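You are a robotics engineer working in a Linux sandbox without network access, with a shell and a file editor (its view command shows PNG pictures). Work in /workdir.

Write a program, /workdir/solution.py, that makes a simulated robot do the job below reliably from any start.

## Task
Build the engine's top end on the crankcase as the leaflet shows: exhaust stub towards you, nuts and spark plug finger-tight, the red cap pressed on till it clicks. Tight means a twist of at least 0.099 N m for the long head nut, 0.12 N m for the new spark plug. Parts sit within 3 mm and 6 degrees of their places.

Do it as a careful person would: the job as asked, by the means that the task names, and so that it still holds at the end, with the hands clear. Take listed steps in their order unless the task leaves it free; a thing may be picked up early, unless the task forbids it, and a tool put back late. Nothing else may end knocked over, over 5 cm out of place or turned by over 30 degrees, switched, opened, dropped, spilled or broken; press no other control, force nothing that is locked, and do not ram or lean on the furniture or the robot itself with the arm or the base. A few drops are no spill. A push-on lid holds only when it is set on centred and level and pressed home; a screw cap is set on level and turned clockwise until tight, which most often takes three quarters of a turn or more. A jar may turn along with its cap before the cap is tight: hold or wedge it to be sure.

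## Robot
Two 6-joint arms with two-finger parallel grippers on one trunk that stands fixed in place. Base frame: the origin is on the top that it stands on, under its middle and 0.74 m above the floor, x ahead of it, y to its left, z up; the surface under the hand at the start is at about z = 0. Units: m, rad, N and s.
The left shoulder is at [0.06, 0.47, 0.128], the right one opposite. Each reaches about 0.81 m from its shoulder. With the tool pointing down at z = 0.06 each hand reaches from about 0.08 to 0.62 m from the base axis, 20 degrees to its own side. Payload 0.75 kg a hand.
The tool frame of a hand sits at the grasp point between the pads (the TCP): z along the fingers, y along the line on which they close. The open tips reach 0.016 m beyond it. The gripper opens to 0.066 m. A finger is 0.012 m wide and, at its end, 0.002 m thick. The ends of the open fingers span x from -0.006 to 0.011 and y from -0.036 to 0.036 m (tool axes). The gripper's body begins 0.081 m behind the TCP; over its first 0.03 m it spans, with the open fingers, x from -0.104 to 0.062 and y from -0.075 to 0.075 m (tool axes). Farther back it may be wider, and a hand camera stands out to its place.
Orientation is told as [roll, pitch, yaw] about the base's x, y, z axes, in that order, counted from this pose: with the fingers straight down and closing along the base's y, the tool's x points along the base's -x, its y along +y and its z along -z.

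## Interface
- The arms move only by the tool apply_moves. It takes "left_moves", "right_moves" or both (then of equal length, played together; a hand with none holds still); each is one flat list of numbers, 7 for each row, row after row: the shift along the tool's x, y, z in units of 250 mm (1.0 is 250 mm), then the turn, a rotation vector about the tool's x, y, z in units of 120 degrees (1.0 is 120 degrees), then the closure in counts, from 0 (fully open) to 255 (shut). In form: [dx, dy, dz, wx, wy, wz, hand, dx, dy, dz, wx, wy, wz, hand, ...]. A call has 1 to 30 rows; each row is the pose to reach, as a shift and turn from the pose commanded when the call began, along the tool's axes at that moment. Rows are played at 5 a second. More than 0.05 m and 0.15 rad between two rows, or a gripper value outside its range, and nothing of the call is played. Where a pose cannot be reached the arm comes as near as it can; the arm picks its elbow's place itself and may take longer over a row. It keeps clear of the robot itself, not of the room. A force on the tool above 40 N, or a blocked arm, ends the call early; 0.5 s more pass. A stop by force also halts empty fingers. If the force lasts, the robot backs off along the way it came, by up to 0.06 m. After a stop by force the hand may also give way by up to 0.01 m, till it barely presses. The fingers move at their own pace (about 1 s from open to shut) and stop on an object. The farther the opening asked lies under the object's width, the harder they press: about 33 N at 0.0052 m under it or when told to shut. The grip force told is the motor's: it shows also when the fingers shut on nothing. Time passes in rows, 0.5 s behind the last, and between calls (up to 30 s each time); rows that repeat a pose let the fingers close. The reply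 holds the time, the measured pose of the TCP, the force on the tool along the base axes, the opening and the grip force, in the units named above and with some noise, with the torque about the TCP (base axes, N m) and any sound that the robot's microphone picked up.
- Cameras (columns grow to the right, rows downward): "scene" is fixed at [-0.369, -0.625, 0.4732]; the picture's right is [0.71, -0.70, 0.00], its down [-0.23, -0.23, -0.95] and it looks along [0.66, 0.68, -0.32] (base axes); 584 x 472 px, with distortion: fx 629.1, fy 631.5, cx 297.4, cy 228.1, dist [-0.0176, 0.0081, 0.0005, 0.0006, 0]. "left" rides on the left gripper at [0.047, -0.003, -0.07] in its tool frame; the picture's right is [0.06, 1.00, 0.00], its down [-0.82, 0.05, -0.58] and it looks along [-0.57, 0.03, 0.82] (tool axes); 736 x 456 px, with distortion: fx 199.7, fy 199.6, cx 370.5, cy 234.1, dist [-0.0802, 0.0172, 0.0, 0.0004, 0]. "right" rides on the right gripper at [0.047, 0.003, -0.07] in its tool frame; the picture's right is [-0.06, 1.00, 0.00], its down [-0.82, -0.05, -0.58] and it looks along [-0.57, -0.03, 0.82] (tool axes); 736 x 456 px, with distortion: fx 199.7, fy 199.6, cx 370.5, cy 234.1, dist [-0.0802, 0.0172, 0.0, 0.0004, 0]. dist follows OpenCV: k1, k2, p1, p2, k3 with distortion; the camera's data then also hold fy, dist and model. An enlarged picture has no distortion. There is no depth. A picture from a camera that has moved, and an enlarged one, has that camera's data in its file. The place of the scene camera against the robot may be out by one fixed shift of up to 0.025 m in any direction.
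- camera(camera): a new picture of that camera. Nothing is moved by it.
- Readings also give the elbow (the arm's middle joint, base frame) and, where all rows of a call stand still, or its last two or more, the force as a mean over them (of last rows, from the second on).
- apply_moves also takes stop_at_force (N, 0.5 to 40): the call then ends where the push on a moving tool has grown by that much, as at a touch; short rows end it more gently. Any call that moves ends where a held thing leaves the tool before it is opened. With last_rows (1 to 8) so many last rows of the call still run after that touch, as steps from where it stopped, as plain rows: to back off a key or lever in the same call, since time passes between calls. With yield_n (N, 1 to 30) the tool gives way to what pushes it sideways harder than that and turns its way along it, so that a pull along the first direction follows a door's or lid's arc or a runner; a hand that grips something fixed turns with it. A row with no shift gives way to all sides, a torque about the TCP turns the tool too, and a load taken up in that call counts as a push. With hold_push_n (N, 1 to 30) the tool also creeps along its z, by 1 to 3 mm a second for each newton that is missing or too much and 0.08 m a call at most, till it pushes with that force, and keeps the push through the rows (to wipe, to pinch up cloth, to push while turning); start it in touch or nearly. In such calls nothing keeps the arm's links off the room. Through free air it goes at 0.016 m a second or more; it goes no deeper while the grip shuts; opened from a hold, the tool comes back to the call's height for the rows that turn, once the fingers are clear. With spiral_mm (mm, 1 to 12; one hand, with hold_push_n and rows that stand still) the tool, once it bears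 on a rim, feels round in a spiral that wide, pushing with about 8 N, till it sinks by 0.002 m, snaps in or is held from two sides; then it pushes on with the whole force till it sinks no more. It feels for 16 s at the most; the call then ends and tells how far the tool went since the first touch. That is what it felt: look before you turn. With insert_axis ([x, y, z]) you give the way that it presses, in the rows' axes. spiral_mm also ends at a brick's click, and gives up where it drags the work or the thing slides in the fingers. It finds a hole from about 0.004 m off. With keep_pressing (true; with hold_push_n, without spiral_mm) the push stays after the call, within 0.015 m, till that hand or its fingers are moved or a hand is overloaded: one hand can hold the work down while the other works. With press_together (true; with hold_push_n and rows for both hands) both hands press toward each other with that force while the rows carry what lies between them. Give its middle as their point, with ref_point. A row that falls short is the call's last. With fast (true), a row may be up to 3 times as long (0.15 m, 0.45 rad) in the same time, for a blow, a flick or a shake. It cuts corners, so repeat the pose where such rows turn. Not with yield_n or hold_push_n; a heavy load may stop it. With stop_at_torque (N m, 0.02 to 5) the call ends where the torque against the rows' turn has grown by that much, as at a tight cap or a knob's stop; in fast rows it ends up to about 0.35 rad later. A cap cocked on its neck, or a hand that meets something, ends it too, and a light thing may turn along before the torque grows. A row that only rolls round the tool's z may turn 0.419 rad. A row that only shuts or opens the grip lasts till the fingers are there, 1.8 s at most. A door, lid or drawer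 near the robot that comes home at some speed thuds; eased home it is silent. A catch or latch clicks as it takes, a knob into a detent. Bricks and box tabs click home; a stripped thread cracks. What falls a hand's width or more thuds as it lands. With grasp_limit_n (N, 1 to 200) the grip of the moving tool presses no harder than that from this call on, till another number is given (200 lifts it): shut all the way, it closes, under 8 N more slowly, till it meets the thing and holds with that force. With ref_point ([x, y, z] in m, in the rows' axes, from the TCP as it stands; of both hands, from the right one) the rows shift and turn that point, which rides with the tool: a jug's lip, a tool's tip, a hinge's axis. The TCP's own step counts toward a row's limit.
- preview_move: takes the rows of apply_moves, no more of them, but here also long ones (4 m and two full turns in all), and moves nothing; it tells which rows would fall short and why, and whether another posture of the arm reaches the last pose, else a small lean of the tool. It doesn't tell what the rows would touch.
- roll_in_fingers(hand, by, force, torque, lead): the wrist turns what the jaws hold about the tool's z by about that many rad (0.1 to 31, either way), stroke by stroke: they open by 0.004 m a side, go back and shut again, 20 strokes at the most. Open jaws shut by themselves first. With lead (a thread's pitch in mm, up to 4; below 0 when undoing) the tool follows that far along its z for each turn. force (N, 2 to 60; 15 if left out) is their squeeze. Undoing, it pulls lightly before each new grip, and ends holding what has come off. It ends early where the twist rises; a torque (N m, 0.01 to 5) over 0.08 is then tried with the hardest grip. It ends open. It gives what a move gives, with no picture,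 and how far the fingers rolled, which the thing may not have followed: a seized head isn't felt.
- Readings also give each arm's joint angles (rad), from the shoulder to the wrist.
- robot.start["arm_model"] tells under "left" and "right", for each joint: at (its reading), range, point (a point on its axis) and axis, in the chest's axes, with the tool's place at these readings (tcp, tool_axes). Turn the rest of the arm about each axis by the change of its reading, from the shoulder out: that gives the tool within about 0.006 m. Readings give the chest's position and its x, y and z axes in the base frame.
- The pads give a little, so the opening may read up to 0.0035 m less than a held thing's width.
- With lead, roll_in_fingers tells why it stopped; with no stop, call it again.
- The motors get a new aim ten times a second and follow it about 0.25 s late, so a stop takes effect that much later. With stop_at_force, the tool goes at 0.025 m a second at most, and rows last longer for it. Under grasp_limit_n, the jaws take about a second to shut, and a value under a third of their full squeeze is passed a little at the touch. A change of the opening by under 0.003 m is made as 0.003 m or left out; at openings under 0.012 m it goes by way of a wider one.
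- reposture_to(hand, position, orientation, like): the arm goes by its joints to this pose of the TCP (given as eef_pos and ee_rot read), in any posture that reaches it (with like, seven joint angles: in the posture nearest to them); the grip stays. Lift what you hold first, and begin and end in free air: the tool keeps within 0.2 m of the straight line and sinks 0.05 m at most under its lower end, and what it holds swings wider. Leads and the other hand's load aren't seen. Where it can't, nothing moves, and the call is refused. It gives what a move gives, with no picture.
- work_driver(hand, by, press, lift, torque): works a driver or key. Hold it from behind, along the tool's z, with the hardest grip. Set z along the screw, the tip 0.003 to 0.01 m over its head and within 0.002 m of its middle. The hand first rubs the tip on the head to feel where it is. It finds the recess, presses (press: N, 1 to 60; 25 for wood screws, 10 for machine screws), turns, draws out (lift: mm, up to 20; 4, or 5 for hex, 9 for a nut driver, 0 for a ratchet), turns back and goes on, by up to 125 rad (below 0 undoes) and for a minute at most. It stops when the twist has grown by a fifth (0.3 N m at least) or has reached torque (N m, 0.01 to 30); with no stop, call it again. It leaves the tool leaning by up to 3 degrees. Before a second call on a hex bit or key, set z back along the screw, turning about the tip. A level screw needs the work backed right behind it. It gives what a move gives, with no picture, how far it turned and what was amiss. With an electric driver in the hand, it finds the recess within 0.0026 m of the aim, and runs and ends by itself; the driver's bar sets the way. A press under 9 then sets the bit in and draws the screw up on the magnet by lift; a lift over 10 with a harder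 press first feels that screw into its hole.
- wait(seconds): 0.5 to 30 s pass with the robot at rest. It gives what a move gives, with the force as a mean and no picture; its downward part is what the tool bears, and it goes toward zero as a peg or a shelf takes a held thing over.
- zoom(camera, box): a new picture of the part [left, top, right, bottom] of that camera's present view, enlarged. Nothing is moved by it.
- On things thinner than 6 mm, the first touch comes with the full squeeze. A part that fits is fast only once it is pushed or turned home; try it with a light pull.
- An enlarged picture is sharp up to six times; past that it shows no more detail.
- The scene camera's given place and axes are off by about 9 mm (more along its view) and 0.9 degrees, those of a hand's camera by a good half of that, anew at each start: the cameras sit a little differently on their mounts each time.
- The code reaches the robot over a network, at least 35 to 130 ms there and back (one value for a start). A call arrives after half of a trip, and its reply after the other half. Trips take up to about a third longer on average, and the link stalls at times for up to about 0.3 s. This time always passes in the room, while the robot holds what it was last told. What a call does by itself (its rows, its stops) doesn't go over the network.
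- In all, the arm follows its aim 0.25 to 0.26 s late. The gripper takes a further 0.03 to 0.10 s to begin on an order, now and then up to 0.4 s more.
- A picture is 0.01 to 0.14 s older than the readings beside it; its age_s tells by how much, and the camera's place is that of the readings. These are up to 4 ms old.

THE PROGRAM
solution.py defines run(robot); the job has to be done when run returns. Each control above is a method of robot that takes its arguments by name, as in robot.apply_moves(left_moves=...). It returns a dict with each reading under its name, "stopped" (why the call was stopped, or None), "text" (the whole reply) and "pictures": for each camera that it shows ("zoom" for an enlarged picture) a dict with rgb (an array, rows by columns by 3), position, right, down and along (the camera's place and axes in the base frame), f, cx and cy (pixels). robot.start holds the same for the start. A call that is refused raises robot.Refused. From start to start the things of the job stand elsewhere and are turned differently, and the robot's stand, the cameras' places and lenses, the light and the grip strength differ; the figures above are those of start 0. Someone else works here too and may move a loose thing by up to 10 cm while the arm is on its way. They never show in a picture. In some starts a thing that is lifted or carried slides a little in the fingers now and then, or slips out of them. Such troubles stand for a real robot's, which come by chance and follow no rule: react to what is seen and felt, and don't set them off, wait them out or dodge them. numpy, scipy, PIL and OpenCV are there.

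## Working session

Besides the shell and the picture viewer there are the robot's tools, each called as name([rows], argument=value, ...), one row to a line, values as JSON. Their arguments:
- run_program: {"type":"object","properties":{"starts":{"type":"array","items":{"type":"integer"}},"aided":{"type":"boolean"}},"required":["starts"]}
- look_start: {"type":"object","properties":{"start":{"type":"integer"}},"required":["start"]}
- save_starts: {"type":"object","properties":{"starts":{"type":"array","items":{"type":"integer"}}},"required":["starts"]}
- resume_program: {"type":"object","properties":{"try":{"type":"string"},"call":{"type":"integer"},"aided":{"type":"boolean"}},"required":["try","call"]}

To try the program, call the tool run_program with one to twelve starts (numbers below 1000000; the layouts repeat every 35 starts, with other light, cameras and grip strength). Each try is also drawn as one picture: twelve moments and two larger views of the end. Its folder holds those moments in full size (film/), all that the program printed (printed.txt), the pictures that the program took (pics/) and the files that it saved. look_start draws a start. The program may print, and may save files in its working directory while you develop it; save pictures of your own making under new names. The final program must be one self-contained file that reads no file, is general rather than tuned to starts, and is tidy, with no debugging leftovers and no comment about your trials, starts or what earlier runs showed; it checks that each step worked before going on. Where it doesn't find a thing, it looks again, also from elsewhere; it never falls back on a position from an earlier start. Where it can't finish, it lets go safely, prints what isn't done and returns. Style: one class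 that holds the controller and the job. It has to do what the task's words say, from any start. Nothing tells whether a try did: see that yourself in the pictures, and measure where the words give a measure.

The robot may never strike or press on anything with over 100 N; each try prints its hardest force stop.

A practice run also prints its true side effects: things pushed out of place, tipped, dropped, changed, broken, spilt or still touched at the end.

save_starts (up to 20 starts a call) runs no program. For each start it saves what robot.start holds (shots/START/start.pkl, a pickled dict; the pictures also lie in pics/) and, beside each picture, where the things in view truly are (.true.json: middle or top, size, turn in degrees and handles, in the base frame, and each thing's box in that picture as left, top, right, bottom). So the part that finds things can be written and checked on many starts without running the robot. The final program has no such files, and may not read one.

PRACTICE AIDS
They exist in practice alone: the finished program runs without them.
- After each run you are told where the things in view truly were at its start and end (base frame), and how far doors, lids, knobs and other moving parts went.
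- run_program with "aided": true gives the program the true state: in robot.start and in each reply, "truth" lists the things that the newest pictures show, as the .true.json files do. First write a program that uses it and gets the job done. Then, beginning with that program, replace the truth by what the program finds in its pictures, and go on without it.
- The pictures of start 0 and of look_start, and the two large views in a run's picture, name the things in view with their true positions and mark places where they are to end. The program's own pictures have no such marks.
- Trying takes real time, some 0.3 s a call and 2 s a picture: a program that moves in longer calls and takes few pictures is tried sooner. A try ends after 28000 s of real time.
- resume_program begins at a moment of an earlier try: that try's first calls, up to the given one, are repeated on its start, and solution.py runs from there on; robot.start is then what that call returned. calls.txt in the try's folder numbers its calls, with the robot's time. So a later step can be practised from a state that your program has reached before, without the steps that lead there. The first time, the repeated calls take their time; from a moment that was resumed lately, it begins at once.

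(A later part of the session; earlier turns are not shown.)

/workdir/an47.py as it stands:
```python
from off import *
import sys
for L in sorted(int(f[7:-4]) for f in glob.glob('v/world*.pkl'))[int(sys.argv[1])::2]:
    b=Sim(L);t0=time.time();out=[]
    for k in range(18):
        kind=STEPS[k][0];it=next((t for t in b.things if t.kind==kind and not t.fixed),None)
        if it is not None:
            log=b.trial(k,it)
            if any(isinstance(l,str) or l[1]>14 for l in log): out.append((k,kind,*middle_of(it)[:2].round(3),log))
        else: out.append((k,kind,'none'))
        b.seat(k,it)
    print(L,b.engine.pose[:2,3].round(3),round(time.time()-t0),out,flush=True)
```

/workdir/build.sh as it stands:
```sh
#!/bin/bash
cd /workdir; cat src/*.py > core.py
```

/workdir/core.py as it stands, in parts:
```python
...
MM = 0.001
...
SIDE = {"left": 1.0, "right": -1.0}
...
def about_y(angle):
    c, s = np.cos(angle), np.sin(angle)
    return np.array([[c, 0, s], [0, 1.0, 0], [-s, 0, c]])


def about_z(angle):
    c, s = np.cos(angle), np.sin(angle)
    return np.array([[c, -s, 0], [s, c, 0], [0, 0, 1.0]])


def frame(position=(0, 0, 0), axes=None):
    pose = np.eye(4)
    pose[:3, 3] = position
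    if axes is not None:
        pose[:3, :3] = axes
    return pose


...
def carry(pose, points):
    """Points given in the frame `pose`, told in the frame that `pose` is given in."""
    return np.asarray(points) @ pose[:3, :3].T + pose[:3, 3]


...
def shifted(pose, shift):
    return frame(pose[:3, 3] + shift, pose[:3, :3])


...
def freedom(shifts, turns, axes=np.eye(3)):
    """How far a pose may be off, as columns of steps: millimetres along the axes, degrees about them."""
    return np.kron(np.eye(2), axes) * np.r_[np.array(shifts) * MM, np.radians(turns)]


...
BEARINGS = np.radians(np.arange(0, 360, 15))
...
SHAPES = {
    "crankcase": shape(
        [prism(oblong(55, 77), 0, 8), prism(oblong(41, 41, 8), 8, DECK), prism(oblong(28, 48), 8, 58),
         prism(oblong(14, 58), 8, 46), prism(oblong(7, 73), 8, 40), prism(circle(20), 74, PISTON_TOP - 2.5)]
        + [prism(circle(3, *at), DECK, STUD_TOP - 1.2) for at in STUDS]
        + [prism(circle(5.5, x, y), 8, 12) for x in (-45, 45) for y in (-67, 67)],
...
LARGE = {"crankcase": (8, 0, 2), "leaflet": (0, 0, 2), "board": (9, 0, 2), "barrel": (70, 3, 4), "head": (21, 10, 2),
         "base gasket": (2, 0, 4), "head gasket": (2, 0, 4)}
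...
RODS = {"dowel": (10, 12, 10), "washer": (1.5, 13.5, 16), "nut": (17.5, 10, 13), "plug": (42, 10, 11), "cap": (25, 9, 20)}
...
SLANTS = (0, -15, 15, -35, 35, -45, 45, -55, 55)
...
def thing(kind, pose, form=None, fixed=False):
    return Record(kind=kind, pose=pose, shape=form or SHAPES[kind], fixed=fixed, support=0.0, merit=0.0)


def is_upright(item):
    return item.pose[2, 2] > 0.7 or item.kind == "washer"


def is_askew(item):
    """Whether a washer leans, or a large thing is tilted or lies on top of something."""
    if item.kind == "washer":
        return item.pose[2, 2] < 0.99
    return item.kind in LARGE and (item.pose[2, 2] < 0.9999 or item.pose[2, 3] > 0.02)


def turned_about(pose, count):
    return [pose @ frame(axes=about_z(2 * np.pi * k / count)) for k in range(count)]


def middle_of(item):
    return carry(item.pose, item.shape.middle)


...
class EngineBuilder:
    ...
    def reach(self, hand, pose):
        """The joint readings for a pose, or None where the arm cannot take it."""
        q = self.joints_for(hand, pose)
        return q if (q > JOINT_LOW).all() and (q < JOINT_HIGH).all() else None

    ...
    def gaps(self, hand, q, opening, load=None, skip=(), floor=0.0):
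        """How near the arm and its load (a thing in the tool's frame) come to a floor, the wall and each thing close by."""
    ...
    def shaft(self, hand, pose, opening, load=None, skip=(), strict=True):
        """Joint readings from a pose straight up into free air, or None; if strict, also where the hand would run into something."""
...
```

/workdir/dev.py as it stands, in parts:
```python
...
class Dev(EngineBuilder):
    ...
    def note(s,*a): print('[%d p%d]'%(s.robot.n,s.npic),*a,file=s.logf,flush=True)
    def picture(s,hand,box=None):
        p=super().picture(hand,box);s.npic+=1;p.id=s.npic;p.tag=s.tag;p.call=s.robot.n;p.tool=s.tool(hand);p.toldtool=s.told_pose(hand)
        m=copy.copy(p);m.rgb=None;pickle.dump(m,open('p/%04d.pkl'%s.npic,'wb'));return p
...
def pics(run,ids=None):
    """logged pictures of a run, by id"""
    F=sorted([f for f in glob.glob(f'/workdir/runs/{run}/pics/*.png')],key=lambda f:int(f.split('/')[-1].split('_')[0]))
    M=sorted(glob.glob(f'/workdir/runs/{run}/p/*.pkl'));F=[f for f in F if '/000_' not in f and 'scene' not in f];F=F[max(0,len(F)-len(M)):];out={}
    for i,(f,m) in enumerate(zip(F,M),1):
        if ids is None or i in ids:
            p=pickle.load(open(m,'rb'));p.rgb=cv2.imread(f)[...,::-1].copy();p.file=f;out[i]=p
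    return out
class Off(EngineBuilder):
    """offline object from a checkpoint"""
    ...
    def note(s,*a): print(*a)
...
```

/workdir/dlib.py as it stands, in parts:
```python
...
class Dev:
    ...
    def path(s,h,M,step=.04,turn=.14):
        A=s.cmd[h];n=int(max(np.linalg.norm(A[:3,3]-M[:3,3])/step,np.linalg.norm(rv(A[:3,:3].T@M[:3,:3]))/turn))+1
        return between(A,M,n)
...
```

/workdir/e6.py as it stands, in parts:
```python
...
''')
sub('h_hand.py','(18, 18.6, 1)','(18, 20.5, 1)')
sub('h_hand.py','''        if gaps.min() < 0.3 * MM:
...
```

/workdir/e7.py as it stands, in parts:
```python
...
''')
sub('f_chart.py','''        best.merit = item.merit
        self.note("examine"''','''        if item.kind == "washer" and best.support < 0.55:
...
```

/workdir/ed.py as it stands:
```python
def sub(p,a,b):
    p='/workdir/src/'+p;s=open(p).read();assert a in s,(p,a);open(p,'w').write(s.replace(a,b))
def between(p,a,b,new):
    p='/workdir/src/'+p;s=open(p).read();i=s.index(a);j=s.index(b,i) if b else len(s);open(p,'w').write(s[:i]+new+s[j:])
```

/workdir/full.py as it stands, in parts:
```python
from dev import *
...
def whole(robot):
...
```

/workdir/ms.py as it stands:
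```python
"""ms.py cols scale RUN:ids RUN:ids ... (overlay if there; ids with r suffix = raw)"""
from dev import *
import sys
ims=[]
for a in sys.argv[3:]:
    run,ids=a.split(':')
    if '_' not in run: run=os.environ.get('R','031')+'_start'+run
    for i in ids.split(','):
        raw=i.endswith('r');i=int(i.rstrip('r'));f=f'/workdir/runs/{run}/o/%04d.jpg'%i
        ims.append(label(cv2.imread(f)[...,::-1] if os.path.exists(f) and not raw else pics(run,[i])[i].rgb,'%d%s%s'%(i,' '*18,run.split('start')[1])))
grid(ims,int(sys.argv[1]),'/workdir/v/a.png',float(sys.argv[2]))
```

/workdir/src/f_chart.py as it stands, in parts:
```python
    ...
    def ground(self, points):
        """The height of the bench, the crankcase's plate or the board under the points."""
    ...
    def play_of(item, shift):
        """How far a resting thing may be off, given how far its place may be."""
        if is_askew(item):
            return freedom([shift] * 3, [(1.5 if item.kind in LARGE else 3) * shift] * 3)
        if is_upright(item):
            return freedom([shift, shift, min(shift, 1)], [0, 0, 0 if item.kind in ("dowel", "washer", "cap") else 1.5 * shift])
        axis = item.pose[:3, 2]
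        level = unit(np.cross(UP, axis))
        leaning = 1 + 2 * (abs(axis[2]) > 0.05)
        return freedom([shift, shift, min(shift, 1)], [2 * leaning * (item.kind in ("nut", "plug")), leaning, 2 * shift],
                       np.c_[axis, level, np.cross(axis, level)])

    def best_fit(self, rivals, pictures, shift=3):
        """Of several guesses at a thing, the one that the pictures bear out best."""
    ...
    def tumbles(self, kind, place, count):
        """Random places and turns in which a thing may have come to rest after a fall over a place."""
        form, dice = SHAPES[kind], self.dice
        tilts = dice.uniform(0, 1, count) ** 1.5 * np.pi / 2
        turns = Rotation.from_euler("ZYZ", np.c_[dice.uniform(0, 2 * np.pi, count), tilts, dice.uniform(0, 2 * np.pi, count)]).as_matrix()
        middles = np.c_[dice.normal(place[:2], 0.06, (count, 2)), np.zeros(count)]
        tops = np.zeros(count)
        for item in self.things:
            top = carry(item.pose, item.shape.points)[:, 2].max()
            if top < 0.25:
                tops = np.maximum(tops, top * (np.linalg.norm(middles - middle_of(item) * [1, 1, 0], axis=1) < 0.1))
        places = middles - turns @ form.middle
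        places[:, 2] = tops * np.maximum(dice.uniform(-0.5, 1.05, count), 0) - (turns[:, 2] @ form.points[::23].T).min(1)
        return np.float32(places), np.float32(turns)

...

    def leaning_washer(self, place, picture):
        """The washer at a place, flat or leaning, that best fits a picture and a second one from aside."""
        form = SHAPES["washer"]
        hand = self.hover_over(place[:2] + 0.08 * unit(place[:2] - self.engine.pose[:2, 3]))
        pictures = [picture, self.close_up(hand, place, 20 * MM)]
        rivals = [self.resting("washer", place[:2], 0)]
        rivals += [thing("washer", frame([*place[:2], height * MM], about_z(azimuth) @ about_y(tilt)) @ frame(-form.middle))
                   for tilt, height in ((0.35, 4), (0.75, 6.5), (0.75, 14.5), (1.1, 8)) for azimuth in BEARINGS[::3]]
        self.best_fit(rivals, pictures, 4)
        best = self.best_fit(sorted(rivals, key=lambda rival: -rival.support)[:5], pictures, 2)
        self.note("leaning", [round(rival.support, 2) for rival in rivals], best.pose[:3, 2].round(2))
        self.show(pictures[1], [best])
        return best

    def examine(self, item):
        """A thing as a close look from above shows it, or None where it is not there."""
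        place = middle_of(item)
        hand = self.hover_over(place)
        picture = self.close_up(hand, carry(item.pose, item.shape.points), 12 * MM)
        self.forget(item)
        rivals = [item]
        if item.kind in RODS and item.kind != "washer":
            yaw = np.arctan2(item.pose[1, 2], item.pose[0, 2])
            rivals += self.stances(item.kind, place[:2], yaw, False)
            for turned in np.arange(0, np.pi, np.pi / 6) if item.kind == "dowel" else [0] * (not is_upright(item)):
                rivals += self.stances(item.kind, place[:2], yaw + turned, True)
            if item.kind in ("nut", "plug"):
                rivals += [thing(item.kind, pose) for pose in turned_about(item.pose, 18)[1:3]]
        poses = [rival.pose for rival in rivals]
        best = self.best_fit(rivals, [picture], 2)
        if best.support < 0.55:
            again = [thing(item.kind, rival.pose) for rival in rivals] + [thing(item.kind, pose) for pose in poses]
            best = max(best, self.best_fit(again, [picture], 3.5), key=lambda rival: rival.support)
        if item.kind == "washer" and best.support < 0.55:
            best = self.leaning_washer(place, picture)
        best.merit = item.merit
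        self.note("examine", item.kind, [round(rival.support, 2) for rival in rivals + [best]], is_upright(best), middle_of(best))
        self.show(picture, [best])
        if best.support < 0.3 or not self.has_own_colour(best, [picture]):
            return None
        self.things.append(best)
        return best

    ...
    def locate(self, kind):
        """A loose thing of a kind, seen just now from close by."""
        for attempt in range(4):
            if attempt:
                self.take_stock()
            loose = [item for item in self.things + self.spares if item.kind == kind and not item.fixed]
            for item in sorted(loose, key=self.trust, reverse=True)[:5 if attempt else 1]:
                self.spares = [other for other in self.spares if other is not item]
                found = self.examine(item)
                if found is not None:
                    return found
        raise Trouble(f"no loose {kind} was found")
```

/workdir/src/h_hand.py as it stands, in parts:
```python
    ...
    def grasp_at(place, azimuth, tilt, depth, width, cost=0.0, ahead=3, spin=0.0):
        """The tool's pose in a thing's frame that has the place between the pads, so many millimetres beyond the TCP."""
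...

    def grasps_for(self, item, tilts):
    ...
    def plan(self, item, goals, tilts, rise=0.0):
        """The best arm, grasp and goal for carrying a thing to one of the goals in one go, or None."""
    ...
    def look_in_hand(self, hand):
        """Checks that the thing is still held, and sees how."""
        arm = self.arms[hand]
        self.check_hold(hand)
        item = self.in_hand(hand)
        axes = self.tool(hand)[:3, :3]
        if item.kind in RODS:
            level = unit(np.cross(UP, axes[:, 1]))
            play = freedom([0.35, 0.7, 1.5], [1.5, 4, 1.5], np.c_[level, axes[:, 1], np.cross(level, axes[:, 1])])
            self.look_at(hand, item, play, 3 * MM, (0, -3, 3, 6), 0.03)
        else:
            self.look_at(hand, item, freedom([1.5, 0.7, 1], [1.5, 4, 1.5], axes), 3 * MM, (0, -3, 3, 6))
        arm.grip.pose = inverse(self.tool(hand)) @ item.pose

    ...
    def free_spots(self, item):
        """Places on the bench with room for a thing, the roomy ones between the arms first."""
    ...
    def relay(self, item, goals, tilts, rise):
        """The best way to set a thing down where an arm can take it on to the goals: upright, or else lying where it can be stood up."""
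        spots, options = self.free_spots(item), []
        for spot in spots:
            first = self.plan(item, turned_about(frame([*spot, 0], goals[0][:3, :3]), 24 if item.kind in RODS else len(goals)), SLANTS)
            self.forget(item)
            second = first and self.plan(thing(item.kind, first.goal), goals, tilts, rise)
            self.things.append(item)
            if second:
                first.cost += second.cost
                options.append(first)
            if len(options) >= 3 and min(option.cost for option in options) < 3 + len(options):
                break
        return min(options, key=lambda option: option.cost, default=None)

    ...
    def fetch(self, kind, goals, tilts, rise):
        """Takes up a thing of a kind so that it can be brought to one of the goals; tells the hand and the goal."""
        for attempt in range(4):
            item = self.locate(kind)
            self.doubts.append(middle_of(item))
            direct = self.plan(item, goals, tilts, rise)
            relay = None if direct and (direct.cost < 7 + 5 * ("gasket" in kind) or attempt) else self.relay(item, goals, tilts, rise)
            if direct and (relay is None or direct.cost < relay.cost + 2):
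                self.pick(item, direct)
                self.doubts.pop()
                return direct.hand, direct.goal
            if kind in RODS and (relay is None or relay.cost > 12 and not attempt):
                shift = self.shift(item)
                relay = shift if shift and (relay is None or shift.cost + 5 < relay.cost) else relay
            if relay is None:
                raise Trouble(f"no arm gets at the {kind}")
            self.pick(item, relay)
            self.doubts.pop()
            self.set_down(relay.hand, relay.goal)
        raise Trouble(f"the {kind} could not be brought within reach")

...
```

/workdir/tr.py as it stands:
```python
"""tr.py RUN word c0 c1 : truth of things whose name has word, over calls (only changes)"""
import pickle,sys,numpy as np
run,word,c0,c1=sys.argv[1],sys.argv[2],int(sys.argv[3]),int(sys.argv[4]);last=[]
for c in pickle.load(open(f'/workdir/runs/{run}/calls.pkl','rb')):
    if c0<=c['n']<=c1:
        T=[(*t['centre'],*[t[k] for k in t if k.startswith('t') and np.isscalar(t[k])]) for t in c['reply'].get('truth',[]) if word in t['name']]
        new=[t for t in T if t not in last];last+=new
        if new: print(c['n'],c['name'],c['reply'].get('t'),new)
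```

```bash
cd /workdir; grep -vE "CHECKPOINT|settled|found (nut|plug|cap)|colour|studs" runs/032_start32/log.txt | cut -c1-230 | head -70
```

```text
[725 p0] resumed [('left', array([ 0.003,  0.008,  0.005, -0.001,  0.002,  0.002])), ('right', array([-0.001,  0.038,  0.02 ,  0.002, -0.008, -0.003]))]
[727 p0] ==== STEP 11 washer
[727 p0] TRY washer t 978.5 real 1 cpu 1
[731 p2] look washer [0.64, 0.59] [-0.9  0.1 -2.1  0.1 -3.5  0. ]
[731 p2] over seat washer False -1.1
[734 p4] look washer [0.66, 0.59] [-0.8  0.  -1.5  0.2 -3.4  0. ]
[734 p4] over seat washer False -0.5
[734 p4] TROUBLE the washer is not in its place on the engine
[738 p4] TRY washer t 989.4 real 10 cpu 1
[742 p5] TROUBLE no camera gets over a place on the bench
[746 p5] TRY washer t 1002.5 real 18 cpu 2
[750 p7] leaning [0.23, 0.18, 0.23, 0.21, 0.22, 0.21, 0.16, 0.21, 0.13, 0.14, 0.07, 0.17, 0.18, 0.14, 0.23, 0.16, 0.16, 0.15, 0.13, 0.19, 0.16, 0.14, 0.12, 0.36, 0.13, 0.41, 0.15, 0.38, 0.23, 0.11, 0.16, 0.36, 0.11] [1.   0.04 0.0
[750 p7] examine washer [0.22, 0.41] True [0.2138 0.1102 0.0081]
[750 p7] TROUBLE no arm gets at the washer
[754 p7] TRY washer t 1015.8 real 32 cpu 7
[758 p9] leaning [0.08, 0.08, 0.09, 0.07, 0.08, 0.09, 0.1, 0.11, 0.11, 0.07, 0.12, 0.38, 0.12, 0.09, 0.16, 0.19, 0.08, 0.09, 0.12, 0.14, 0.13, 0.08, 0.12, 0.24, 0.07, 0.08, 0.37, 0.37, 0.12, 0.08, 0.22, 0.45, 0.44] [-0.01 -1.   -0
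[758 p9] examine washer [0.11, 0.45] True [0.4909 0.5982 0.0088]
[808 p32] board 0.85 0.47 [ 0.2907 -0.1816  0.    ]
[808 p32]   found washer True 0.8 0.48 True [ 0.2455 -0.0918  0.0103]
[808 p32]   found washer False 0.56 0.31 True [ 0.2643 -0.2488  0.0207]
[808 p32]   found washer False 0.56 0.31 True [ 0.26   -0.1146  0.0207]
[808 p32]   found washer False 0.54 0.29 True [ 0.2611 -0.205   0.0208]
[808 p32]   found washer False 0.47 0.22 True [ 0.26   -0.162   0.0204]
[812 p34] leaning [0.28, 0.38, 0.5, 0.56, 0.55, 0.31, 0.2, 0.32, 0.38, 0.29, 0.53, 0.56, 0.53, 0.23, 0.22, 0.33, 0.33, 0.25, 0.52, 0.57, 0.53, 0.32, 0.31, 0.41, 0.31, 0.29, 0.33, 0.56, 0.51, 0.31, 0.36, 0.39, 0.34] [0.02 0.71 0.71
[812 p34] examine washer [0.34, 0.57] True [ 0.2469 -0.0912  0.01  ]
[812 p34] TROUBLE no arm gets at the washer
[816 p34] TRY washer t 1130.1 real 152 cpu 49
[820 p36] leaning [0.02, 0.0, 0.0, 0.0, 0.0, 0.0, 0.0, 0.0, 0.0, 0.01, 0.01, 0.02, 0.08, 0.03, 0.02, 0.01, 0.01, 0.16, 0.1, 0.09, 0.21, 0.11, 0.19, 0.03, 0.12, 0.04, 0.02, 0.06, 0.02, 0.05, 0.04, 0.07, 0.03] [-0.61  0.59  0.53]
[820 p36] examine washer [0.1, 0.21] True [ 0.2618 -0.245   0.0138]
[870 p59] board 0.85 0.53 [ 0.2906 -0.1819  0.    ]
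[870 p59]   found washer True 0.77 0.46 True [ 0.2451 -0.0917  0.0104]
[870 p59]   found washer False 0.57 0.32 True [ 0.2641 -0.2488  0.0209]
[870 p59]   found washer False 0.53 0.28 True [ 0.261  -0.2047  0.0194]
[870 p59]   found washer False 0.52 0.27 True [ 0.2599 -0.1618  0.0209]
[870 p59]   found washer False 0.51 0.26 True [ 0.2569 -0.1203  0.0201]
[874 p61] leaning [0.02, 0.0, 0.0, 0.0, 0.0, 0.0, 0.0, 0.0, 0.0, 0.02, 0.01, 0.02, 0.03, 0.01, 0.03, 0.01, 0.0, 0.06, 0.08, 0.07, 0.03, 0.16, 0.15, 0.03, 0.06, 0.04, 0.02, 0.07, 0.02, 0.06, 0.03, 0.02, 0.01] [-0.79  0.04  0.62]
[874 p61] examine washer [0.11, 0.16] True [ 0.2599 -0.246   0.0159]
[878 p63] leaning [0.02, 0.0, 0.0, 0.0, 0.0, 0.0, 0.0, 0.0, 0.0, 0.07, 0.06, 0.08, 0.06, 0.02, 0.03, 0.03, 0.09, 0.2, 0.16, 0.1, 0.16, 0.09, 0.13, 0.1, 0.1, 0.06, 0.01, 0.05, 0.06, 0.01, 0.04, 0.04, 0.06] [0.75 0.13 0.65]
[878 p63] examine washer [0.17, 0.2] True [ 0.2624 -0.2053  0.0144]
[882 p65] leaning [0.03, 0.0, 0.0, 0.0, 0.0, 0.0, 0.0, 0.0, 0.0, 0.03, 0.11, 0.03, 0.01, 0.01, 0.01, 0.06, 0.06, 0.16, 0.13, 0.14, 0.21, 0.09, 0.07, 0.08, 0.07, 0.04, 0.08, 0.08, 0.06, 0.01, 0.03, 0.02, 0.06] [-0.6   0.65  0.46]
[882 p65] examine washer [0.16, 0.21] True [ 0.2622 -0.1585  0.0192]
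[886 p67] leaning [0.32, 0.34, 0.6, 0.58, 0.54, 0.37, 0.34, 0.43, 0.38, 0.31, 0.57, 0.66, 0.32, 0.26, 0.26, 0.38, 0.34, 0.31, 0.65, 0.67, 0.34, 0.3, 0.32, 0.42, 0.36, 0.26, 0.37, 0.66, 0.31, 0.3, 0.44, 0.43, 0.35] [0.01 0.72 0.7 ]
[886 p67] examine washer [0.26, 0.67] True [ 0.2469 -0.0922  0.0138]
[886 p67] TROUBLE no arm gets at the washer
[890 p67] TRY washer t 1239.7 real 267 cpu 86
[894 p69] leaning [0.08, 0.0, 0.0, 0.0, 0.0, 0.0, 0.0, 0.0, 0.0, 0.09, 0.11, 0.05, 0.11, 0.21, 0.11, 0.11, 0.14, 0.18, 0.16, 0.17, 0.17, 0.17, 0.23, 0.13, 0.22, 0.17, 0.17, 0.17, 0.05, 0.16, 0.07, 0.12, 0.11] [-0.7  -0.61  0.37]
[894 p69] examine washer [0.16, 0.23] True [ 0.2586 -0.1189  0.0197]
[944 p92] board 0.85 0.48 [ 0.2904 -0.182   0.    ]
[944 p92]   found washer True 0.74 0.43 True [ 0.2458 -0.0911  0.0103]
[944 p92]   found washer False 0.54 0.29 True [ 0.214  -0.393   0.0015]
[944 p92]   found washer False 0.54 0.29 True [ 0.2607 -0.1156  0.0207]
[944 p92]   found washer False 0.51 0.26 True [ 0.2625 -0.1608  0.0206]
[944 p92]   found washer False 0.46 0.21 True [ 0.2602 -0.207   0.0206]
[944 p92]   found washer False 0.45 0.2 True [ 0.264  -0.2476  0.0205]
[944 p92]   found washer False 0.35 0.35 True [0.673  0.5948 0.0018]
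[948 p94] leaning [0.14, 0.14, 0.17, 0.15, 0.13, 0.15, 0.13, 0.15, 0.16, 0.14, 0.16, 0.17, 0.14, 0.13, 0.15, 0.16, 0.16, 0.15, 0.18, 0.18, 0.12, 0.16, 0.15, 0.18, 0.14, 0.17, 0.3, 0.34, 0.47, 0.18, 0.34, 0.18, 0.15] [-0.86  0.51  
[948 p94] examine washer [0.14, 0.47] True [ 0.2087 -0.3919  0.0141]
[952 p96] leaning [0.08, 0.0, 0.0, 0.0, 0.0, 0.0, 0.0, 0.0, 0.0, 0.1, 0.1, 0.13, 0.03, 0.0, 0.01, 0.07, 0.05, 0.07, 0.17, 0.18, 0.12, 0.18, 0.14, 0.12, 0.12, 0.06, 0.06, 0.09, 0.0, 0.04, 0.11, 0.06, 0.03] [-0.1   0.69  0.72]
[952 p96] examine washer [0.15, 0.18] True [ 0.2627 -0.1146  0.0124]
[956 p98] leaning [0.02, 0.0, 0.0, 0.0, 0.0, 0.0, 0.0, 0.0, 0.0, 0.03, 0.02, 0.1, 0.05, 0.01, 0.01, 0.0, 0.07, 0.12, 0.11, 0.17, 0.15, 0.11, 0.1, 0.03, 0.17, 0.01, 0.01, 0.06, 0.01, 0.06, 0.05, 0.01, 0.0] [-0.1   0.65  0.76]
[956 p98] examine washer [0.09, 0.17] True [ 0.2633 -0.16    0.0137]
[960 p100] leaning [0.08, 0.0, 0.0, 0.0, 0.0, 0.0, 0.0, 0.0, 0.0, 0.03, 0.13, 0.05, 0.1, 0.02, 0.02, 0.03, 0.05, 0.12, 0.15, 0.25, 0.21, 0.17, 0.15, 0.08, 0.16, 0.1, 0.12, 0.14, 0.09, 0.04, 0.04, 0.04, 0.1] [-0.14  0.71  0.69]
[960 p100] examine washer [0.17, 0.25] True [ 0.2619 -0.203   0.0122]
[964 p102] leaning [0.02, 0.0, 0.0, 0.0, 0.0, 0.0, 0.0, 0.0, 0.0, 0.0, 0.01, 0.02, 0.02, 0.01, 0.03, 0.01, 0.01, 0.09, 0.15, 0.18, 0.14, 0.14, 0.09, 0.03, 0.09, 0.02, 0.02, 0.01, 0.01, 0.02, 0.03, 0.03, 0.01] [-0.14  0.72  0.68]
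[964 p102] examine washer [0.09, 0.18] True [ 0.2632 -0.2478  0.0136]
[1014 p125] board 0.86 0.49 [ 0.2902 -0.1829  0.    ]
[1014 p125]   found washer True 0.79 0.44 True [ 0.246  -0.0901  0.0094]
[1014 p125]   found washer False 0.6 0.37 True [0.1994 0.1078 0.0015]
[1014 p125]   found washer False 0.57 0.32 True [ 0.2607 -0.2055  0.0202]
[1014 p125]   found washer False 0.55 0.3 True [ 0.2579 -0.118   0.0201]
```

```bash
cd /workdir; grep -n -A12 Traceback runs/032_start32/log.txt | tail -8 | cut -c1-200; grep -E "TROUBLE|stopped|plan " runs/032_start32/log.txt | cut -c1-140|tail -22; R=032 python ms.py 3 .55 32:33,34,66,67,6,8
```

```text
287-    return action(*arguments)
288-  File "/workdir/full.py", line 12, in do_step
289-    super().do_step(step)
290-    ~~~~~~~~~~~~~~~^^^^^^
291-  File "/workdir/core.py", line 2175, in do_step
292-    self.make_fast(self.put_on(step) if step.part is None else None, step)
293-                   ~~~~~~~~~~~^^^^^^
294-  File "/workdir/core.py", line 1910, in put_on
[734 p4] TROUBLE the washer is not in its place on the engine
[742 p5] TROUBLE no camera gets over a place on the bench
[750 p7] TROUBLE no arm gets at the washer
[812 p34] TROUBLE no arm gets at the washer
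[886 p67] TROUBLE no arm gets at the washer
[1019 p127] TROUBLE no arm gets at the washer
[1169 p195] TROUBLE no arm gets at the washer
[1176 p196] TROUBLE no camera gets over a place on the bench
```

View /workdir/v/a.png

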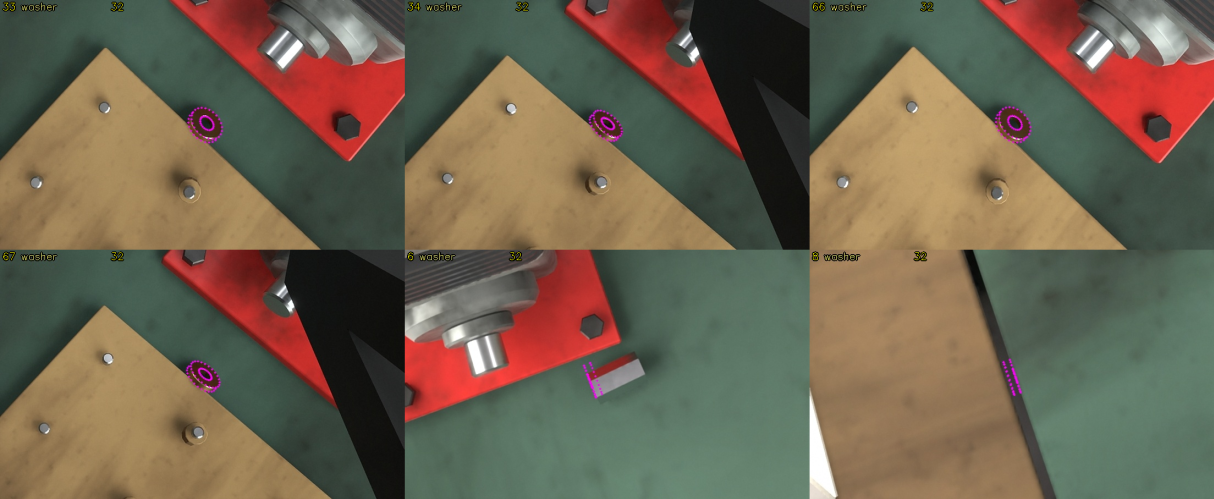

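```bash
cd /workdir; cat > e8.py <<'EOF'
from ed import *
between('f_chart.py','    def leaning_washer(','    def examine(','''    def leaning_washer(self, place, picture):
        """The washer that best fits a picture with one side of its rim on the ground at a place."""
        def leaning(middle, axes):
            pose = frame(middle, axes) @ frame(-SHAPES["washer"].middle)
            foot = min(carry(pose, SHAPES["washer"].points), key=lambda point: point[2])
            sight = middle - picture.pose[:3, 3]
            return thing("washer", shifted(pose, sight * (self.ground(foot[None])[0] - foot[2]) / sight[2]))

        rivals = [leaning(place, about_z(azimuth) @ about_y(tilt)) for tilt in (0.35, 0.75) for azimuth in BEARINGS[::3]]
        for shift in (4, 2):
            self.best_fit(rivals, [picture], shift)
            rivals = [leaning(middle_of(rival), rival.pose[:3, :3]) for rival in sorted(rivals, key=lambda rival: -rival.support)[:5]]
        best = self.best_fit(rivals, [picture], 1)
        self.note("leaning", [round(rival.support, 2) for rival in rivals], best.pose[:3, 2].round(2))
        best.support *= best.support > 0.45 and best.pose[2, 2] > 0.4
        return best

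''')
sub('f_chart.py','''            best = self.leaning_washer(place, picture)
''','''            best = max(best, self.leaning_washer(place, picture), key=lambda rival: rival.support)
''')
sub('f_chart.py','''            return freedom([shift] * 3, [(1.5 if item.kind in LARGE else 3) * shift] * 3)''','''            return freedom([shift] * 3, [1.5 * shift] * 3) if item.kind in LARGE else freedom([shift, shift, 0.5], [3 * shift] * 3)''')
sub('h_hand.py','''        if is_upright(item):
            return [self.grasp_at([0, 0, station], a, tilt, depth + less''','''        if is_askew(item):
            top = np.arctan2(item.pose[2, 1], item.pose[2, 0])
            return [self.grasp_at([0, 0, station], top + np.pi * (tilt < 0), tilt, depth + less, width, abs(tilt) / 30 + less + abs(aside), 3 + aside)
                    for tilt in (*tilts, 70, -70)[:3 * len(tilts) // 2] for less in (0, 1) for aside in (0, -2, 2)]
        if is_upright(item):
            return [self.grasp_at([0, 0, station], a, tilt, depth + less''')
sub('f_chart.py','''            loose = [item for item in self.things + self.spares if item.kind == kind and not item.fixed]
''','''            loose = [item for item in self.things + self.spares
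                     if item.kind == kind and not item.fixed and (kind in LARGE or item.merit > 0.4 - 0.1 * attempt)]
''')
EOF
PYTHONPATH=. python e8.py; ./build.sh; cat > an76.py <<'EOF'
from dev import *
b=Off('032_start32','t18' if len(os.sys.argv)<2 else os.sys.argv[1]);P=pics('032_start32',[33,66,6,8,35,60])
for t in b.things:
    if t.kind in SHAPES: t.shape=SHAPES[t.kind]
b.things=[t for t in b.things if t.fixed or t.kind!='washer']
for i,c in ((6,(.2138,.1102,.0015)),(8,(.49,.598,.0015)),(35,(.2643,-.2488,.0207)),(66,(.2451,-.0917,.0104)),(33,(.2455,-.0918,.0103))):
    w=b.leaning_washer(np.array(c),P[i]);print(i,w.support,middle_of(w))
b.things.append(w);b.failed=[]
goals=turned_about(b.engine.pose@frame([-.028,-.028,.1643]),24)
print(b.plan(w,goals,SLANTS[:5],.012));r=b.relay(w,goals,SLANTS[:5],.012);print(r and (r.cost,(r.start@r.grasp.pose)[:3,2]))
R=[]
for h in SIDE:
  for g in b.grasps_for(w,SLANTS):
    T=w.pose@g.pose;q=b.reach(h,T) if T[2,2]<-.5 else None
    if q is None: continue
    keep=b.things;G=[]
    for o in keep:
        if o is w: continue
        b.things=[o];gg=b.gaps(h,q,g.opening);G.append((round(1e3*(gg[2] if len(gg)>2 else 1),1),o.kind))
    b.things=keep;G.append((round(gg[0]*1e3,1),'floor'));G.sort();R.append((G[:3],h,T[:3,2].round(2),bool(b.shaft(h,T,g.opening,skip=[w]))))
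for r in sorted(R,key=lambda r:-r[0][0][0])[:8]: print(r)
EOF
grep CHECKPOINT runs/032_start32/log.txt | head -5; python an76.py t19
```

```text
[727 p0] CHECKPOINT t16 call 727
[738 p4] CHECKPOINT t17 call 738
[746 p5] CHECKPOINT t18 call 746
[754 p7] CHECKPOINT t19 call 754
[816 p34] CHECKPOINT t20 call 816
leaning [0.35, 0.33, 0.29, 0.27, 0.23] [-0.01 -0.59  0.8 ]
6 0.0 [0.2077 0.1122 0.006 ]
leaning [0.17, 0.14, 0.13, 0.14, 0.13] [-0.03 -0.65  0.76]
8 0.0 [0.491  0.6002 0.0063]
leaning [0.23, 0.15, 0.12, 0.1, 0.09] [-0.89  0.02  0.45]
35 0.0 [ 0.2621 -0.246   0.0168]
leaning [0.76, 0.76, 0.77, 0.74, 0.69] [0.03 0.71 0.71]
66 0.774940105420675 [ 0.2469 -0.0923  0.0067]
leaning [0.78, 0.79, 0.75, 0.74, 0.71] [-0.01  0.71  0.7 ]
33 0.7853850565958184 [ 0.2465 -0.0912  0.0067]
None
None
([(0.8, 'board'), (5.0, 'floor'), (19.4, 'crankcase')], 'right', array([-0.  ,  0.17, -0.99]), True)
([(0.5, 'board'), (4.2, 'floor'), (5.2, 'barrel')], 'left', array([ 0.  , -0.01, -1.  ]), False)
([(0.5, 'board'), (5.2, 'barrel'), (5.2, 'floor')], 'left', array([ 0.  , -0.01, -1.  ]), False)
([(0.5, 'board'), (4.2, 'floor'), (5.2, 'barrel')], 'right', array([ 0.  , -0.01, -1.  ]), True)
([(0.5, 'board'), (5.2, 'barrel'), (5.2, 'floor')], 'right', array([ 0.  , -0.01, -1.  ]), True)
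([(-0.1, 'board'), (4.0, 'floor'), (19.2, 'crankcase')], 'right', array([-0.  ,  0.17, -0.99]), True)
([(-0.2, 'board'), (4.8, 'floor'), (25.8, 'crankcase')], 'right', array([-0.01,  0.42, -0.91]), True)
([(-0.4, 'board'), (0.6, 'head'), (4.3, 'floor')], 'right', array([-0.01,  0.42, -0.91]), True)
```

```bash
cd /workdir; cat > e9.py <<'EOF'
from ed import *
sub('h_hand.py','for tilt in (*tilts, 70, -70)[:3 * len(tilts) // 2] for less','for tilt in SLANTS for less')
sub('h_hand.py','''        spots, options = self.free_spots(item), []
        for spot in spots:
            first = self.plan(item, turned_about(frame([*spot, 0], goals[0][:3, :3])''','''        options, drop = [], 6 * MM * (item.kind == "washer" and is_askew(item))
        for spot in self.free_spots(item):
            first = self.plan(item, turned_about(frame([*spot, drop], goals[0][:3, :3])''')
sub('f_chart.py','''        if item.kind in RODS and item.kind != "washer":
''','''        if item.kind in RODS:
''')
sub('h_hand.py','''            if kind in RODS and (relay is None or relay.cost > 12 and not attempt):''','''            if kind in RODS and not is_askew(item) and (relay is None or relay.cost > 12 and not attempt):''')
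EOF
PYTHONPATH=. python e9.py; ./build.sh; python an76.py t19 | cut -c1-200 | sed -n 11,30p | grep -v "^ \|^(\["
```

```text
plan washer right 9.64 156 [1.05 0.3  1.91 0.18 0.78 2.49] [ 1.04 -0.01  2.06  1.23  0.46  1.64]
namespace(cost=9.642232872915773, hand='right', grasp=namespace(pose=array([[ 0.5735,  0.0129,  0.8191, -0.0125],
plan washer right 22.84 324 [1.1  0.38 1.77 0.06 1.   2.61] [0.69 0.78 1.28 0.95 1.11 1.26]
plan washer right 3.06 648 [0.95 0.88 0.87 0.07 1.39 1.7 ] [ 1.22  0.46  1.08  0.06  1.6  -0.39]
plan washer right 27.6 396 [1.1  0.38 1.77 0.06 1.   2.61] [0.77 0.93 0.98 0.91 1.15 1.44]
plan washer left 2.7 552 [-0.86  0.67  1.25 -0.11  1.26 -1.67] [-1.2   0.53  0.95 -0.1   1.69  0.34]
plan washer left 28.91 396 [-1.21  1.04  0.55 -0.11  1.58  0.32] [-1.04  0.29  2.2  -1.16  0.99 -0.83]
plan washer left 2.64 576 [-1.47  0.23  2.   -0.1   0.95 -1.75] [-1.2   0.53  0.95 -0.1   1.69  0.34]
plan washer right 11.42 180 [1.1  0.38 1.77 0.06 1.   2.61] [0.87 0.97 0.9  0.87 0.92 1.74]
plan washer left 2.62 552 [-0.78  0.53  1.51 -0.11  1.14 -1.32] [-1.2   0.53  0.95 -0.1   1.69  0.34]
plan washer right 10.78 180 [1.1  0.38 1.77 0.06 1.   2.61] [ 1.85  0.24  2.3  -0.98  0.96 -0.82]
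```

resume_program(try="031_start32", call=725, aided=true)

```text
start 32: the program ran to its end; ended at 1362 s after 241 calls; force stops 0; side effects: none; picture: runs/033_start32/film.png
truly, at the start (base frame, m): grey base gasket middle [0.232, 0.366, 0.016], turned -75.0 degrees; copper head gasket middle [0.361, 0.27, 0.016], turned -94.0 degrees; black cylinder barrel middle [0.377, 0.033, 0.035], turned 110.0 degrees; finned cylinder head middle [0.113, 0.193, 0.015], turned 19.0 degrees; hollow dowel middle [0.436, -0.103, 0.007], turned 121.0 degrees; thick washer middle [0.258, -0.112, 0.021], turned -90.0 degrees; hollow dowel middle [0.436, -0.05, 0.007], turned 55.0 degrees; thick washer middle [0.258, -0.156, 0.021], turned -90.0 degrees; hollow dowel middle [0.155, -0.142, 0.007], turned -34.0 degrees; thick washer middle [0.258, -0.2, 0.021], turned -90.0 degrees; hollow dowel middle [0.336, -0.049, 0.007], turned -60.0 degrees; thick washer middle [0.258, -0.244, 0.021], turned -90.0 degrees; long head nut middle [0.461, -0.256, 0.007], turned 102.0 degrees; long head nut middle [0.076, -0.062, 0.007], turned 16.0 degrees; long head nut middle [0.196, 0.113, 0.007], turned 95.0 degrees; long head nut middle [0.133, -0.317, 0.007], turned -87.0 degrees
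truly, at the end (base frame, m): grey base gasket middle [0.245, 0.02, 0.069], turned 0.0 degrees; black cylinder barrel middle [0.23, 0.02, 0.104], turned -90.0 degrees; finned cylinder head middle [0.244, 0.02, 0.156], turned -90.0 degrees; thick washer middle [0.273, 0.048, 0.16], turned 0.0 degrees; thick washer middle [0.217, 0.048, 0.16], turned -24.0 degrees; long head nut middle [0.217, 0.048, 0.174], turned 112.0 degrees; long head nut middle [0.076, -0.062, 0.007], turned 16.0 degrees; long head nut middle [0.196, 0.113, 0.007], turned 95.0 degrees; long head nut middle [0.133, -0.317, 0.007], turned -87.0 degrees; new spark plug middle [0.304, -0.213, 0.019], turned 55.0 degrees; red plug cap middle [0.137, 0.04, 0.01], turned 39.0 degrees; flange nut middle [0.245, -0.62, 0.093], turned -90.0 degrees; blue shoe spring middle [0.248, -0.593, 0.059], turned 175.0 degrees; clutch bell middle [0.245, -0.62, 0.061], turned -90.0 degrees; new shoe middle [0.31, -0.432, 0.014], turned -90.0 degrees; new shoe middle [0.205, -0.432, 0.014], turned -90.0 degrees
```

```bash
cd /workdir; awk '/STEP 12/{exit}1' runs/033_start32/log.txt | grep -vE "CHECKPOINT|settled|found (nut|plug|cap)|studs" | cut -c1-190 | head -70; python tr.py 033_start32 washer 725 900 | cut -c1-200
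```

```text
[725 p0] resumed [('left', array([ 0.003,  0.008,  0.005, -0.001,  0.002,  0.002])), ('right', array([-0.001,  0.038,  0.02 ,  0.002, -0.008, -0.003]))]
[727 p0] ==== STEP 11 washer
[727 p0] TRY washer t 978.5 real 1 cpu 0
[731 p2] look washer [0.6, 0.56] [-0.8  0.1 -1.6  0.3 -3.6  0. ]
[731 p2] colour washer [0.11 0.11] 0.04
[731 p2] over seat washer False -0.6
[734 p4] look washer [0.63, 0.58] [-0.9  0.  -2.   0.2 -3.6  0. ]
[734 p4] colour washer [0.11 0.11] 0.04
[734 p4] over seat washer False -1.0
[734 p4] TROUBLE the washer is not in its place on the engine
[738 p4] TRY washer t 989.6 real 11 cpu 1
[742 p5] leaning [0.29, 0.29, 0.29, 0.29, 0.29] [0.34 0.   0.94]
[742 p5] examine washer [0.29, 0.29, 0.29] True [0.671  0.505  0.0015]
[791 p28] board 0.86 0.54 [ 0.2909 -0.1825  0.    ]
[791 p28] colour washer [0.67 0.69] 0.43
[791 p28] colour washer [0.68 0.72] 0.44
[791 p28] colour washer [0.71 0.74] 0.46
[791 p28] colour washer [0.69 0.72] 0.46
[791 p28] colour washer [0.92 1.2 ] 0.64
[791 p28] colour washer [0.06 0.46] 0.05
[791 p28] colour washer [0.06 0.2 ] 0.03
[791 p28] colour washer [0.01 0.09] 0.16
[791 p28] colour washer [0.04 0.12] 0.07
[791 p28]   found washer True 0.81 0.49 True [ 0.2461 -0.092   0.0104]
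[791 p28]   found washer False 0.57 0.32 True [ 0.2582 -0.205   0.0202]
[791 p28]   found washer False 0.53 0.28 True [ 0.2619 -0.2479  0.0206]
[791 p28]   found washer False 0.53 0.28 True [ 0.2606 -0.1607  0.0204]
[791 p28]   found washer False 0.44 0.19 True [ 0.2639 -0.1145  0.0207]
[793 p29] leaning [0.79, 0.78, 0.75, 0.75, 0.72] [-0.01  0.71  0.7 ]
[793 p29] examine washer [0.34, 0.34, 0.79] True [ 0.2475 -0.0908  0.0067]
[793 p29] colour washer [1.06 1.17] 0.71
[793 p29] plan washer right 8.49 156 [1.05 0.3  1.91 0.18 0.78 2.49] [ 1.04 -0.    2.06  1.23  0.45  1.65]
[793 p29] plan washer right 12.73 252 [1.1  0.38 1.76 0.06 1.   2.61] [0.69 0.78 1.28 0.96 1.11 1.26]
[793 p29] plan washer right 3.06 648 [0.95 0.88 0.87 0.07 1.39 1.7 ] [ 1.22  0.46  1.08  0.06  1.6  -0.39]
[793 p29] plan washer right 23.44 492 [1.1  0.38 1.76 0.06 1.   2.61] [0.77 0.93 0.99 0.91 1.14 1.44]
[793 p29] plan washer left 2.7 552 [-0.86  0.67  1.25 -0.11  1.26 -1.67] [-1.2   0.53  0.95 -0.1   1.69  0.34]
[793 p29] plan washer left 35.62 516 [-1.21  1.05  0.51 -0.11  1.6   0.32] [-1.04  0.3   2.2  -1.15  0.99 -0.82]
[793 p29] plan washer left 2.64 576 [-1.47  0.23  2.   -0.1   0.95 -1.75] [-1.2   0.53  0.95 -0.1   1.69  0.34]
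[793 p29] plan washer right 10.73 204 [1.1  0.38 1.76 0.06 1.   2.61] [0.87 0.97 0.91 0.87 0.91 1.74]
[793 p29] plan washer left 2.62 552 [-0.78  0.53  1.51 -0.11  1.14 -1.32] [-1.2   0.53  0.95 -0.1   1.69  0.34]
[793 p29] plan washer right 10.11 204 [1.1  0.38 1.76 0.06 1.   2.61] [ 1.85  0.24  2.3  -0.97  0.97 -0.82]
[793 p29] plan washer right 2.39 552 [ 1.38  0.15  2.12  0.06  0.86 -0.22] [ 1.22  0.46  1.08  0.06  1.6  -0.39]
[793 p29] plan washer right 11.18 204 [1.1  0.38 1.76 0.06 1.   2.61] [ 1.55  0.23  2.32 -1.82  0.37 -0.92]
[793 p29] plan washer right 2.87 600 [ 1.38  0.42  1.71  0.06  1.02 -2.32] [ 1.22  0.46  1.08  0.06  1.6  -0.39]
[793 p29] plan washer left 35.6 516 [-1.21  1.05  0.51 -0.11  1.6   0.32] [-0.71  0.62  1.59 -1.17  0.48 -1.69]
[793 p29] plan washer right 3.42 648 [0.89 0.81 1.02 0.03 1.05 0.07] [ 1.18  0.27  1.4   0.16  1.23 -0.45]
[793 p29] plan washer left 35.53 516 [-1.21  1.05  0.51 -0.11  1.6   0.32] [-1.95  0.31  2.17  0.68  1.21  0.66]
[793 p29] plan washer left 2.71 552 [-1.46  0.08  2.22 -0.1   0.88 -0.18] [-1.2   0.53  0.95 -0.1   1.69  0.34]
[793 p29] plan washer left 35.77 516 [-1.21  1.05  0.51 -0.11  1.6   0.32] [-1.14  0.21  2.35  1.42  0.62  0.89]
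[793 p29] plan washer left 2.61 552 [-0.83  0.33  1.83 -0.11  1.01  0.2 ] [-1.2   0.53  0.95 -0.1   1.69  0.34]
[793 p29] plan washer right 13.4 252 [1.1  0.38 1.76 0.06 1.   2.61] [0.99 1.09 0.67 0.64 0.77 2.22]
[793 p29] plan washer left 2.6 552 [-0.69  0.41  1.71 -0.11  1.06  0.6 ] [-1.2   0.53  0.95 -0.1   1.69  0.34]
[796 p30] look washer [0.78] [-0.8 -0.4 -0.  20.2  0.5 -0.4]
[798 p31] look washer [0.81] [-0.3  0.2 -0.  11.7  3.7 -3.5]
[801 p32] look washer [0.8] [ 0.6 -0.5 -0.1  1.   0.8 -0.7]
[802 p32] closed 0.0138 [-0.9  0.7  0.5 -6.3  7.3 -0. ]
[805 p33] look washer [0.76, 0.67, 0.63, -0.02] [ 0.6  0.3  2.2 -1.1  1.  -0. ]
[810 p35] look washer [0.75, 0.71, 0.66, 0.58] [ 0.2  0.1  0.2  2.9 -0.6  0. ]
[817 p36] lowered [-0.1  0.7  9.5] [1.3, -6.6, 13.3]
[818 p36] lowered [ 0.8  1.1 13. ] [0.1, -5.7, 15.6]
[823 p36] lowered [0.7 0.5 9.2] [1.7, -7.0, 13.6]
[824 p36] lowered [ 1.5  0.4 11.9] [0.6, -7.7, 15.0]
[830 p36] lowered [-0.1  0.9  1.5] [2.6, 4.1, 5.7]
[836 p38] look washer [0.82, 0.73] [-0.   0.2 -0.7 -1.8  0.4  0. ]
[836 p38] colour washer [0.45 0.66] 0.33
[836 p38] over seat washer True 0.3
726 reposture_to 977.7 [(0.243, -0.089, 0.006, 42), (0.273, 0.048, 0.161, 0), (0.217, 0.048, 0.161, 0), (0.273, -0.008, 0.161, 0)]
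802 apply_moves 1099.8 [(0.243, -0.088, 0.006, 36)]
803 apply_moves 1102.9 [(0.243, -0.089, 0.092, 36)]
804 apply_moves 1106.6 [(0.218, -0.005, 0.191, 7)]
806 zoom None [(0.218, -0.005, 0.19, 7)]
807 apply_moves 1107.8 [(0.218, -0.007, 0.191, 8)]
808 apply_moves 1108.9 [(0.218, -0.007, 0.175, 7)]
809 reposture_to 1109.7 [(0.218, -0.007, 0.175, 8)]
813 reposture_to 1111.8 [(0.216, -0.008, 0.175, 8)]
814 reposture_to 1112.6 [(0.216, -0.007, 0.176, 8)]
815 reposture_to 1113.4 [(0.219, -0.008, 0.175, 8)]
817 reposture_to 1115.1 [(0.217, -0.007, 0.175, 2)]
818 reposture_to 1116.0 [(0.217, -0.007, 0.174, 5)]
819 apply_moves 1116.8 [(0.216, -0.008, 0.175, 7)]
820 reposture_to 1117.6 [(0.214, -0.007, 0.177, 7)]
821 reposture_to 1118.5 [(0.217, -0.007, 0.174, 7)]
822 reposture_to 1119.3 [(0.216, -0.007, 0.175, 7)]
823 reposture_to 1120.2 [(0.217, -0.007, 0.174, 6)]
824 reposture_to 1121.1 [(0.217, -0.007, 0.174, 9)]
825 apply_moves 1122.1 [(0.217, -0.008, 0.174, 11)]
826 reposture_to 1122.9 [(0.216, -0.009, 0.177, 10)]
827 reposture_to 1123.8 [(0.217, -0.009, 0.176, 10)]
828 reposture_to 1124.6 [(0.217, -0.01, 0.176, 10)]
830 reposture_to 1126.3 [(0.217, -0.008, 0.166, 10)]
831 apply_moves 1127.1 [(0.217, -0.008, 0.163, 9), (0.273, 0.048, 0.16, 0), (0.217, 0.048, 0.16, 0), (0.273, -0.008, 0.16, 0)]
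832 reposture_to 1128.0 [(0.217, -0.008, 0.162, 10)]
833 apply_moves 1129.0 [(0.217, -0.008, 0.161, 0)]
```

```bash
cd /workdir; cat > e10.py <<'EOF'
from ed import *
sub('f_chart.py','tilts = dice.uniform(0, 1, count) ** 1.5 * np.pi / 2','tilts = dice.uniform(0, 1, count) ** 1.5 * (np.pi / 2 if "gasket" in kind else 0.9)')
EOF
PYTHONPATH=. python e10.py; ./build.sh
cat > solution.py <<'EOF'
import sys
sys.path.insert(0, '/workdir')
from full import whole
def run(robot):
    whole(robot)
EOF
for f in $(grep -l "STEP 17" runs/*/log.txt); do s=${f#*start}; s=${s%/log.txt}; echo -n "$((s%35)) "; done; echo; (timeout 560 python an47.py 0 > v/p0.txt 2>&1 & timeout 560 python an47.py 1 > v/p1.txt 2>&1; wait); cat v/p0.txt v/p1.txt | grep -v '\[\]$' | cut -c1-300; wc -l v/p?.txt
```

```text
1 0 15 30 32 34 8 7 
8 [0.25  0.022] 53 [(3, 'barrel', 0.335, 0.212, ['clear plug [ 0.185 -0.01 ]', ('r', 4.9), ('l', 0.7)])]
10 [0.292 0.019] 64 [(3, 'barrel', 0.415, 0.154, ['clear nut [0.361 0.02 ]', ('l', 10.6), ('l', 1.2)]), (17, 'cap', 0.216, -0.287, [('r', 15.8)])]
16 [0.299 0.068] 45 [(17, 'cap', 0.253, -0.025, [('r', 17.7), ('r', 3.7)])]
1 [0.298 0.071] 33 [(15, 'nut', 0.575, -0.104, [('r', 25.0), ('l', 1.2)]), (17, 'cap', 0.427, -0.031, [('r', 22.3)])]
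5 [ 0.299 -0.032] 44 [(17, 'cap', 0.108, -0.163, [('r', 14.1)])]
7 [0.237 0.022] 53 [(3, 'barrel', 0.323, 0.196, ['clear nut [ 0.135 -0.005]', ('r', 6.8), 'clear nut [0.176 0.135]', ('l', 7.5), ('l', 0.7)]), (13, 'nut', 0.311, -0.271, [('r', 20.5), ('l', 5.4), ('r', 1.8)])]
9 [ 0.293 -0.026] 57 [(3, 'barrel', 0.437, -0.032, ['clear plug [ 0.225 -0.117]', ('r', 3.3), 'clear nut [ 0.223 -0.007]', ('l', 9.3), ('r', 1.6)])]
15 [ 0.292 -0.033] 55 [(17, 'cap', 0.37, -0.115, [('r', 25.3)])]
17 [ 0.298 -0.027] 54 [(17, 'cap', 0.198, 0.016, [('r', 18.3)])]
21 [0.243 0.02 ] 59 [(3, 'barrel', 0.334, 0.159, ['clear nut [ 0.092 -0.007]', ('l', 5.8), ('l', 0.7)])]
  11 v/p0.txt
  11 v/p1.txt
  22 total
```

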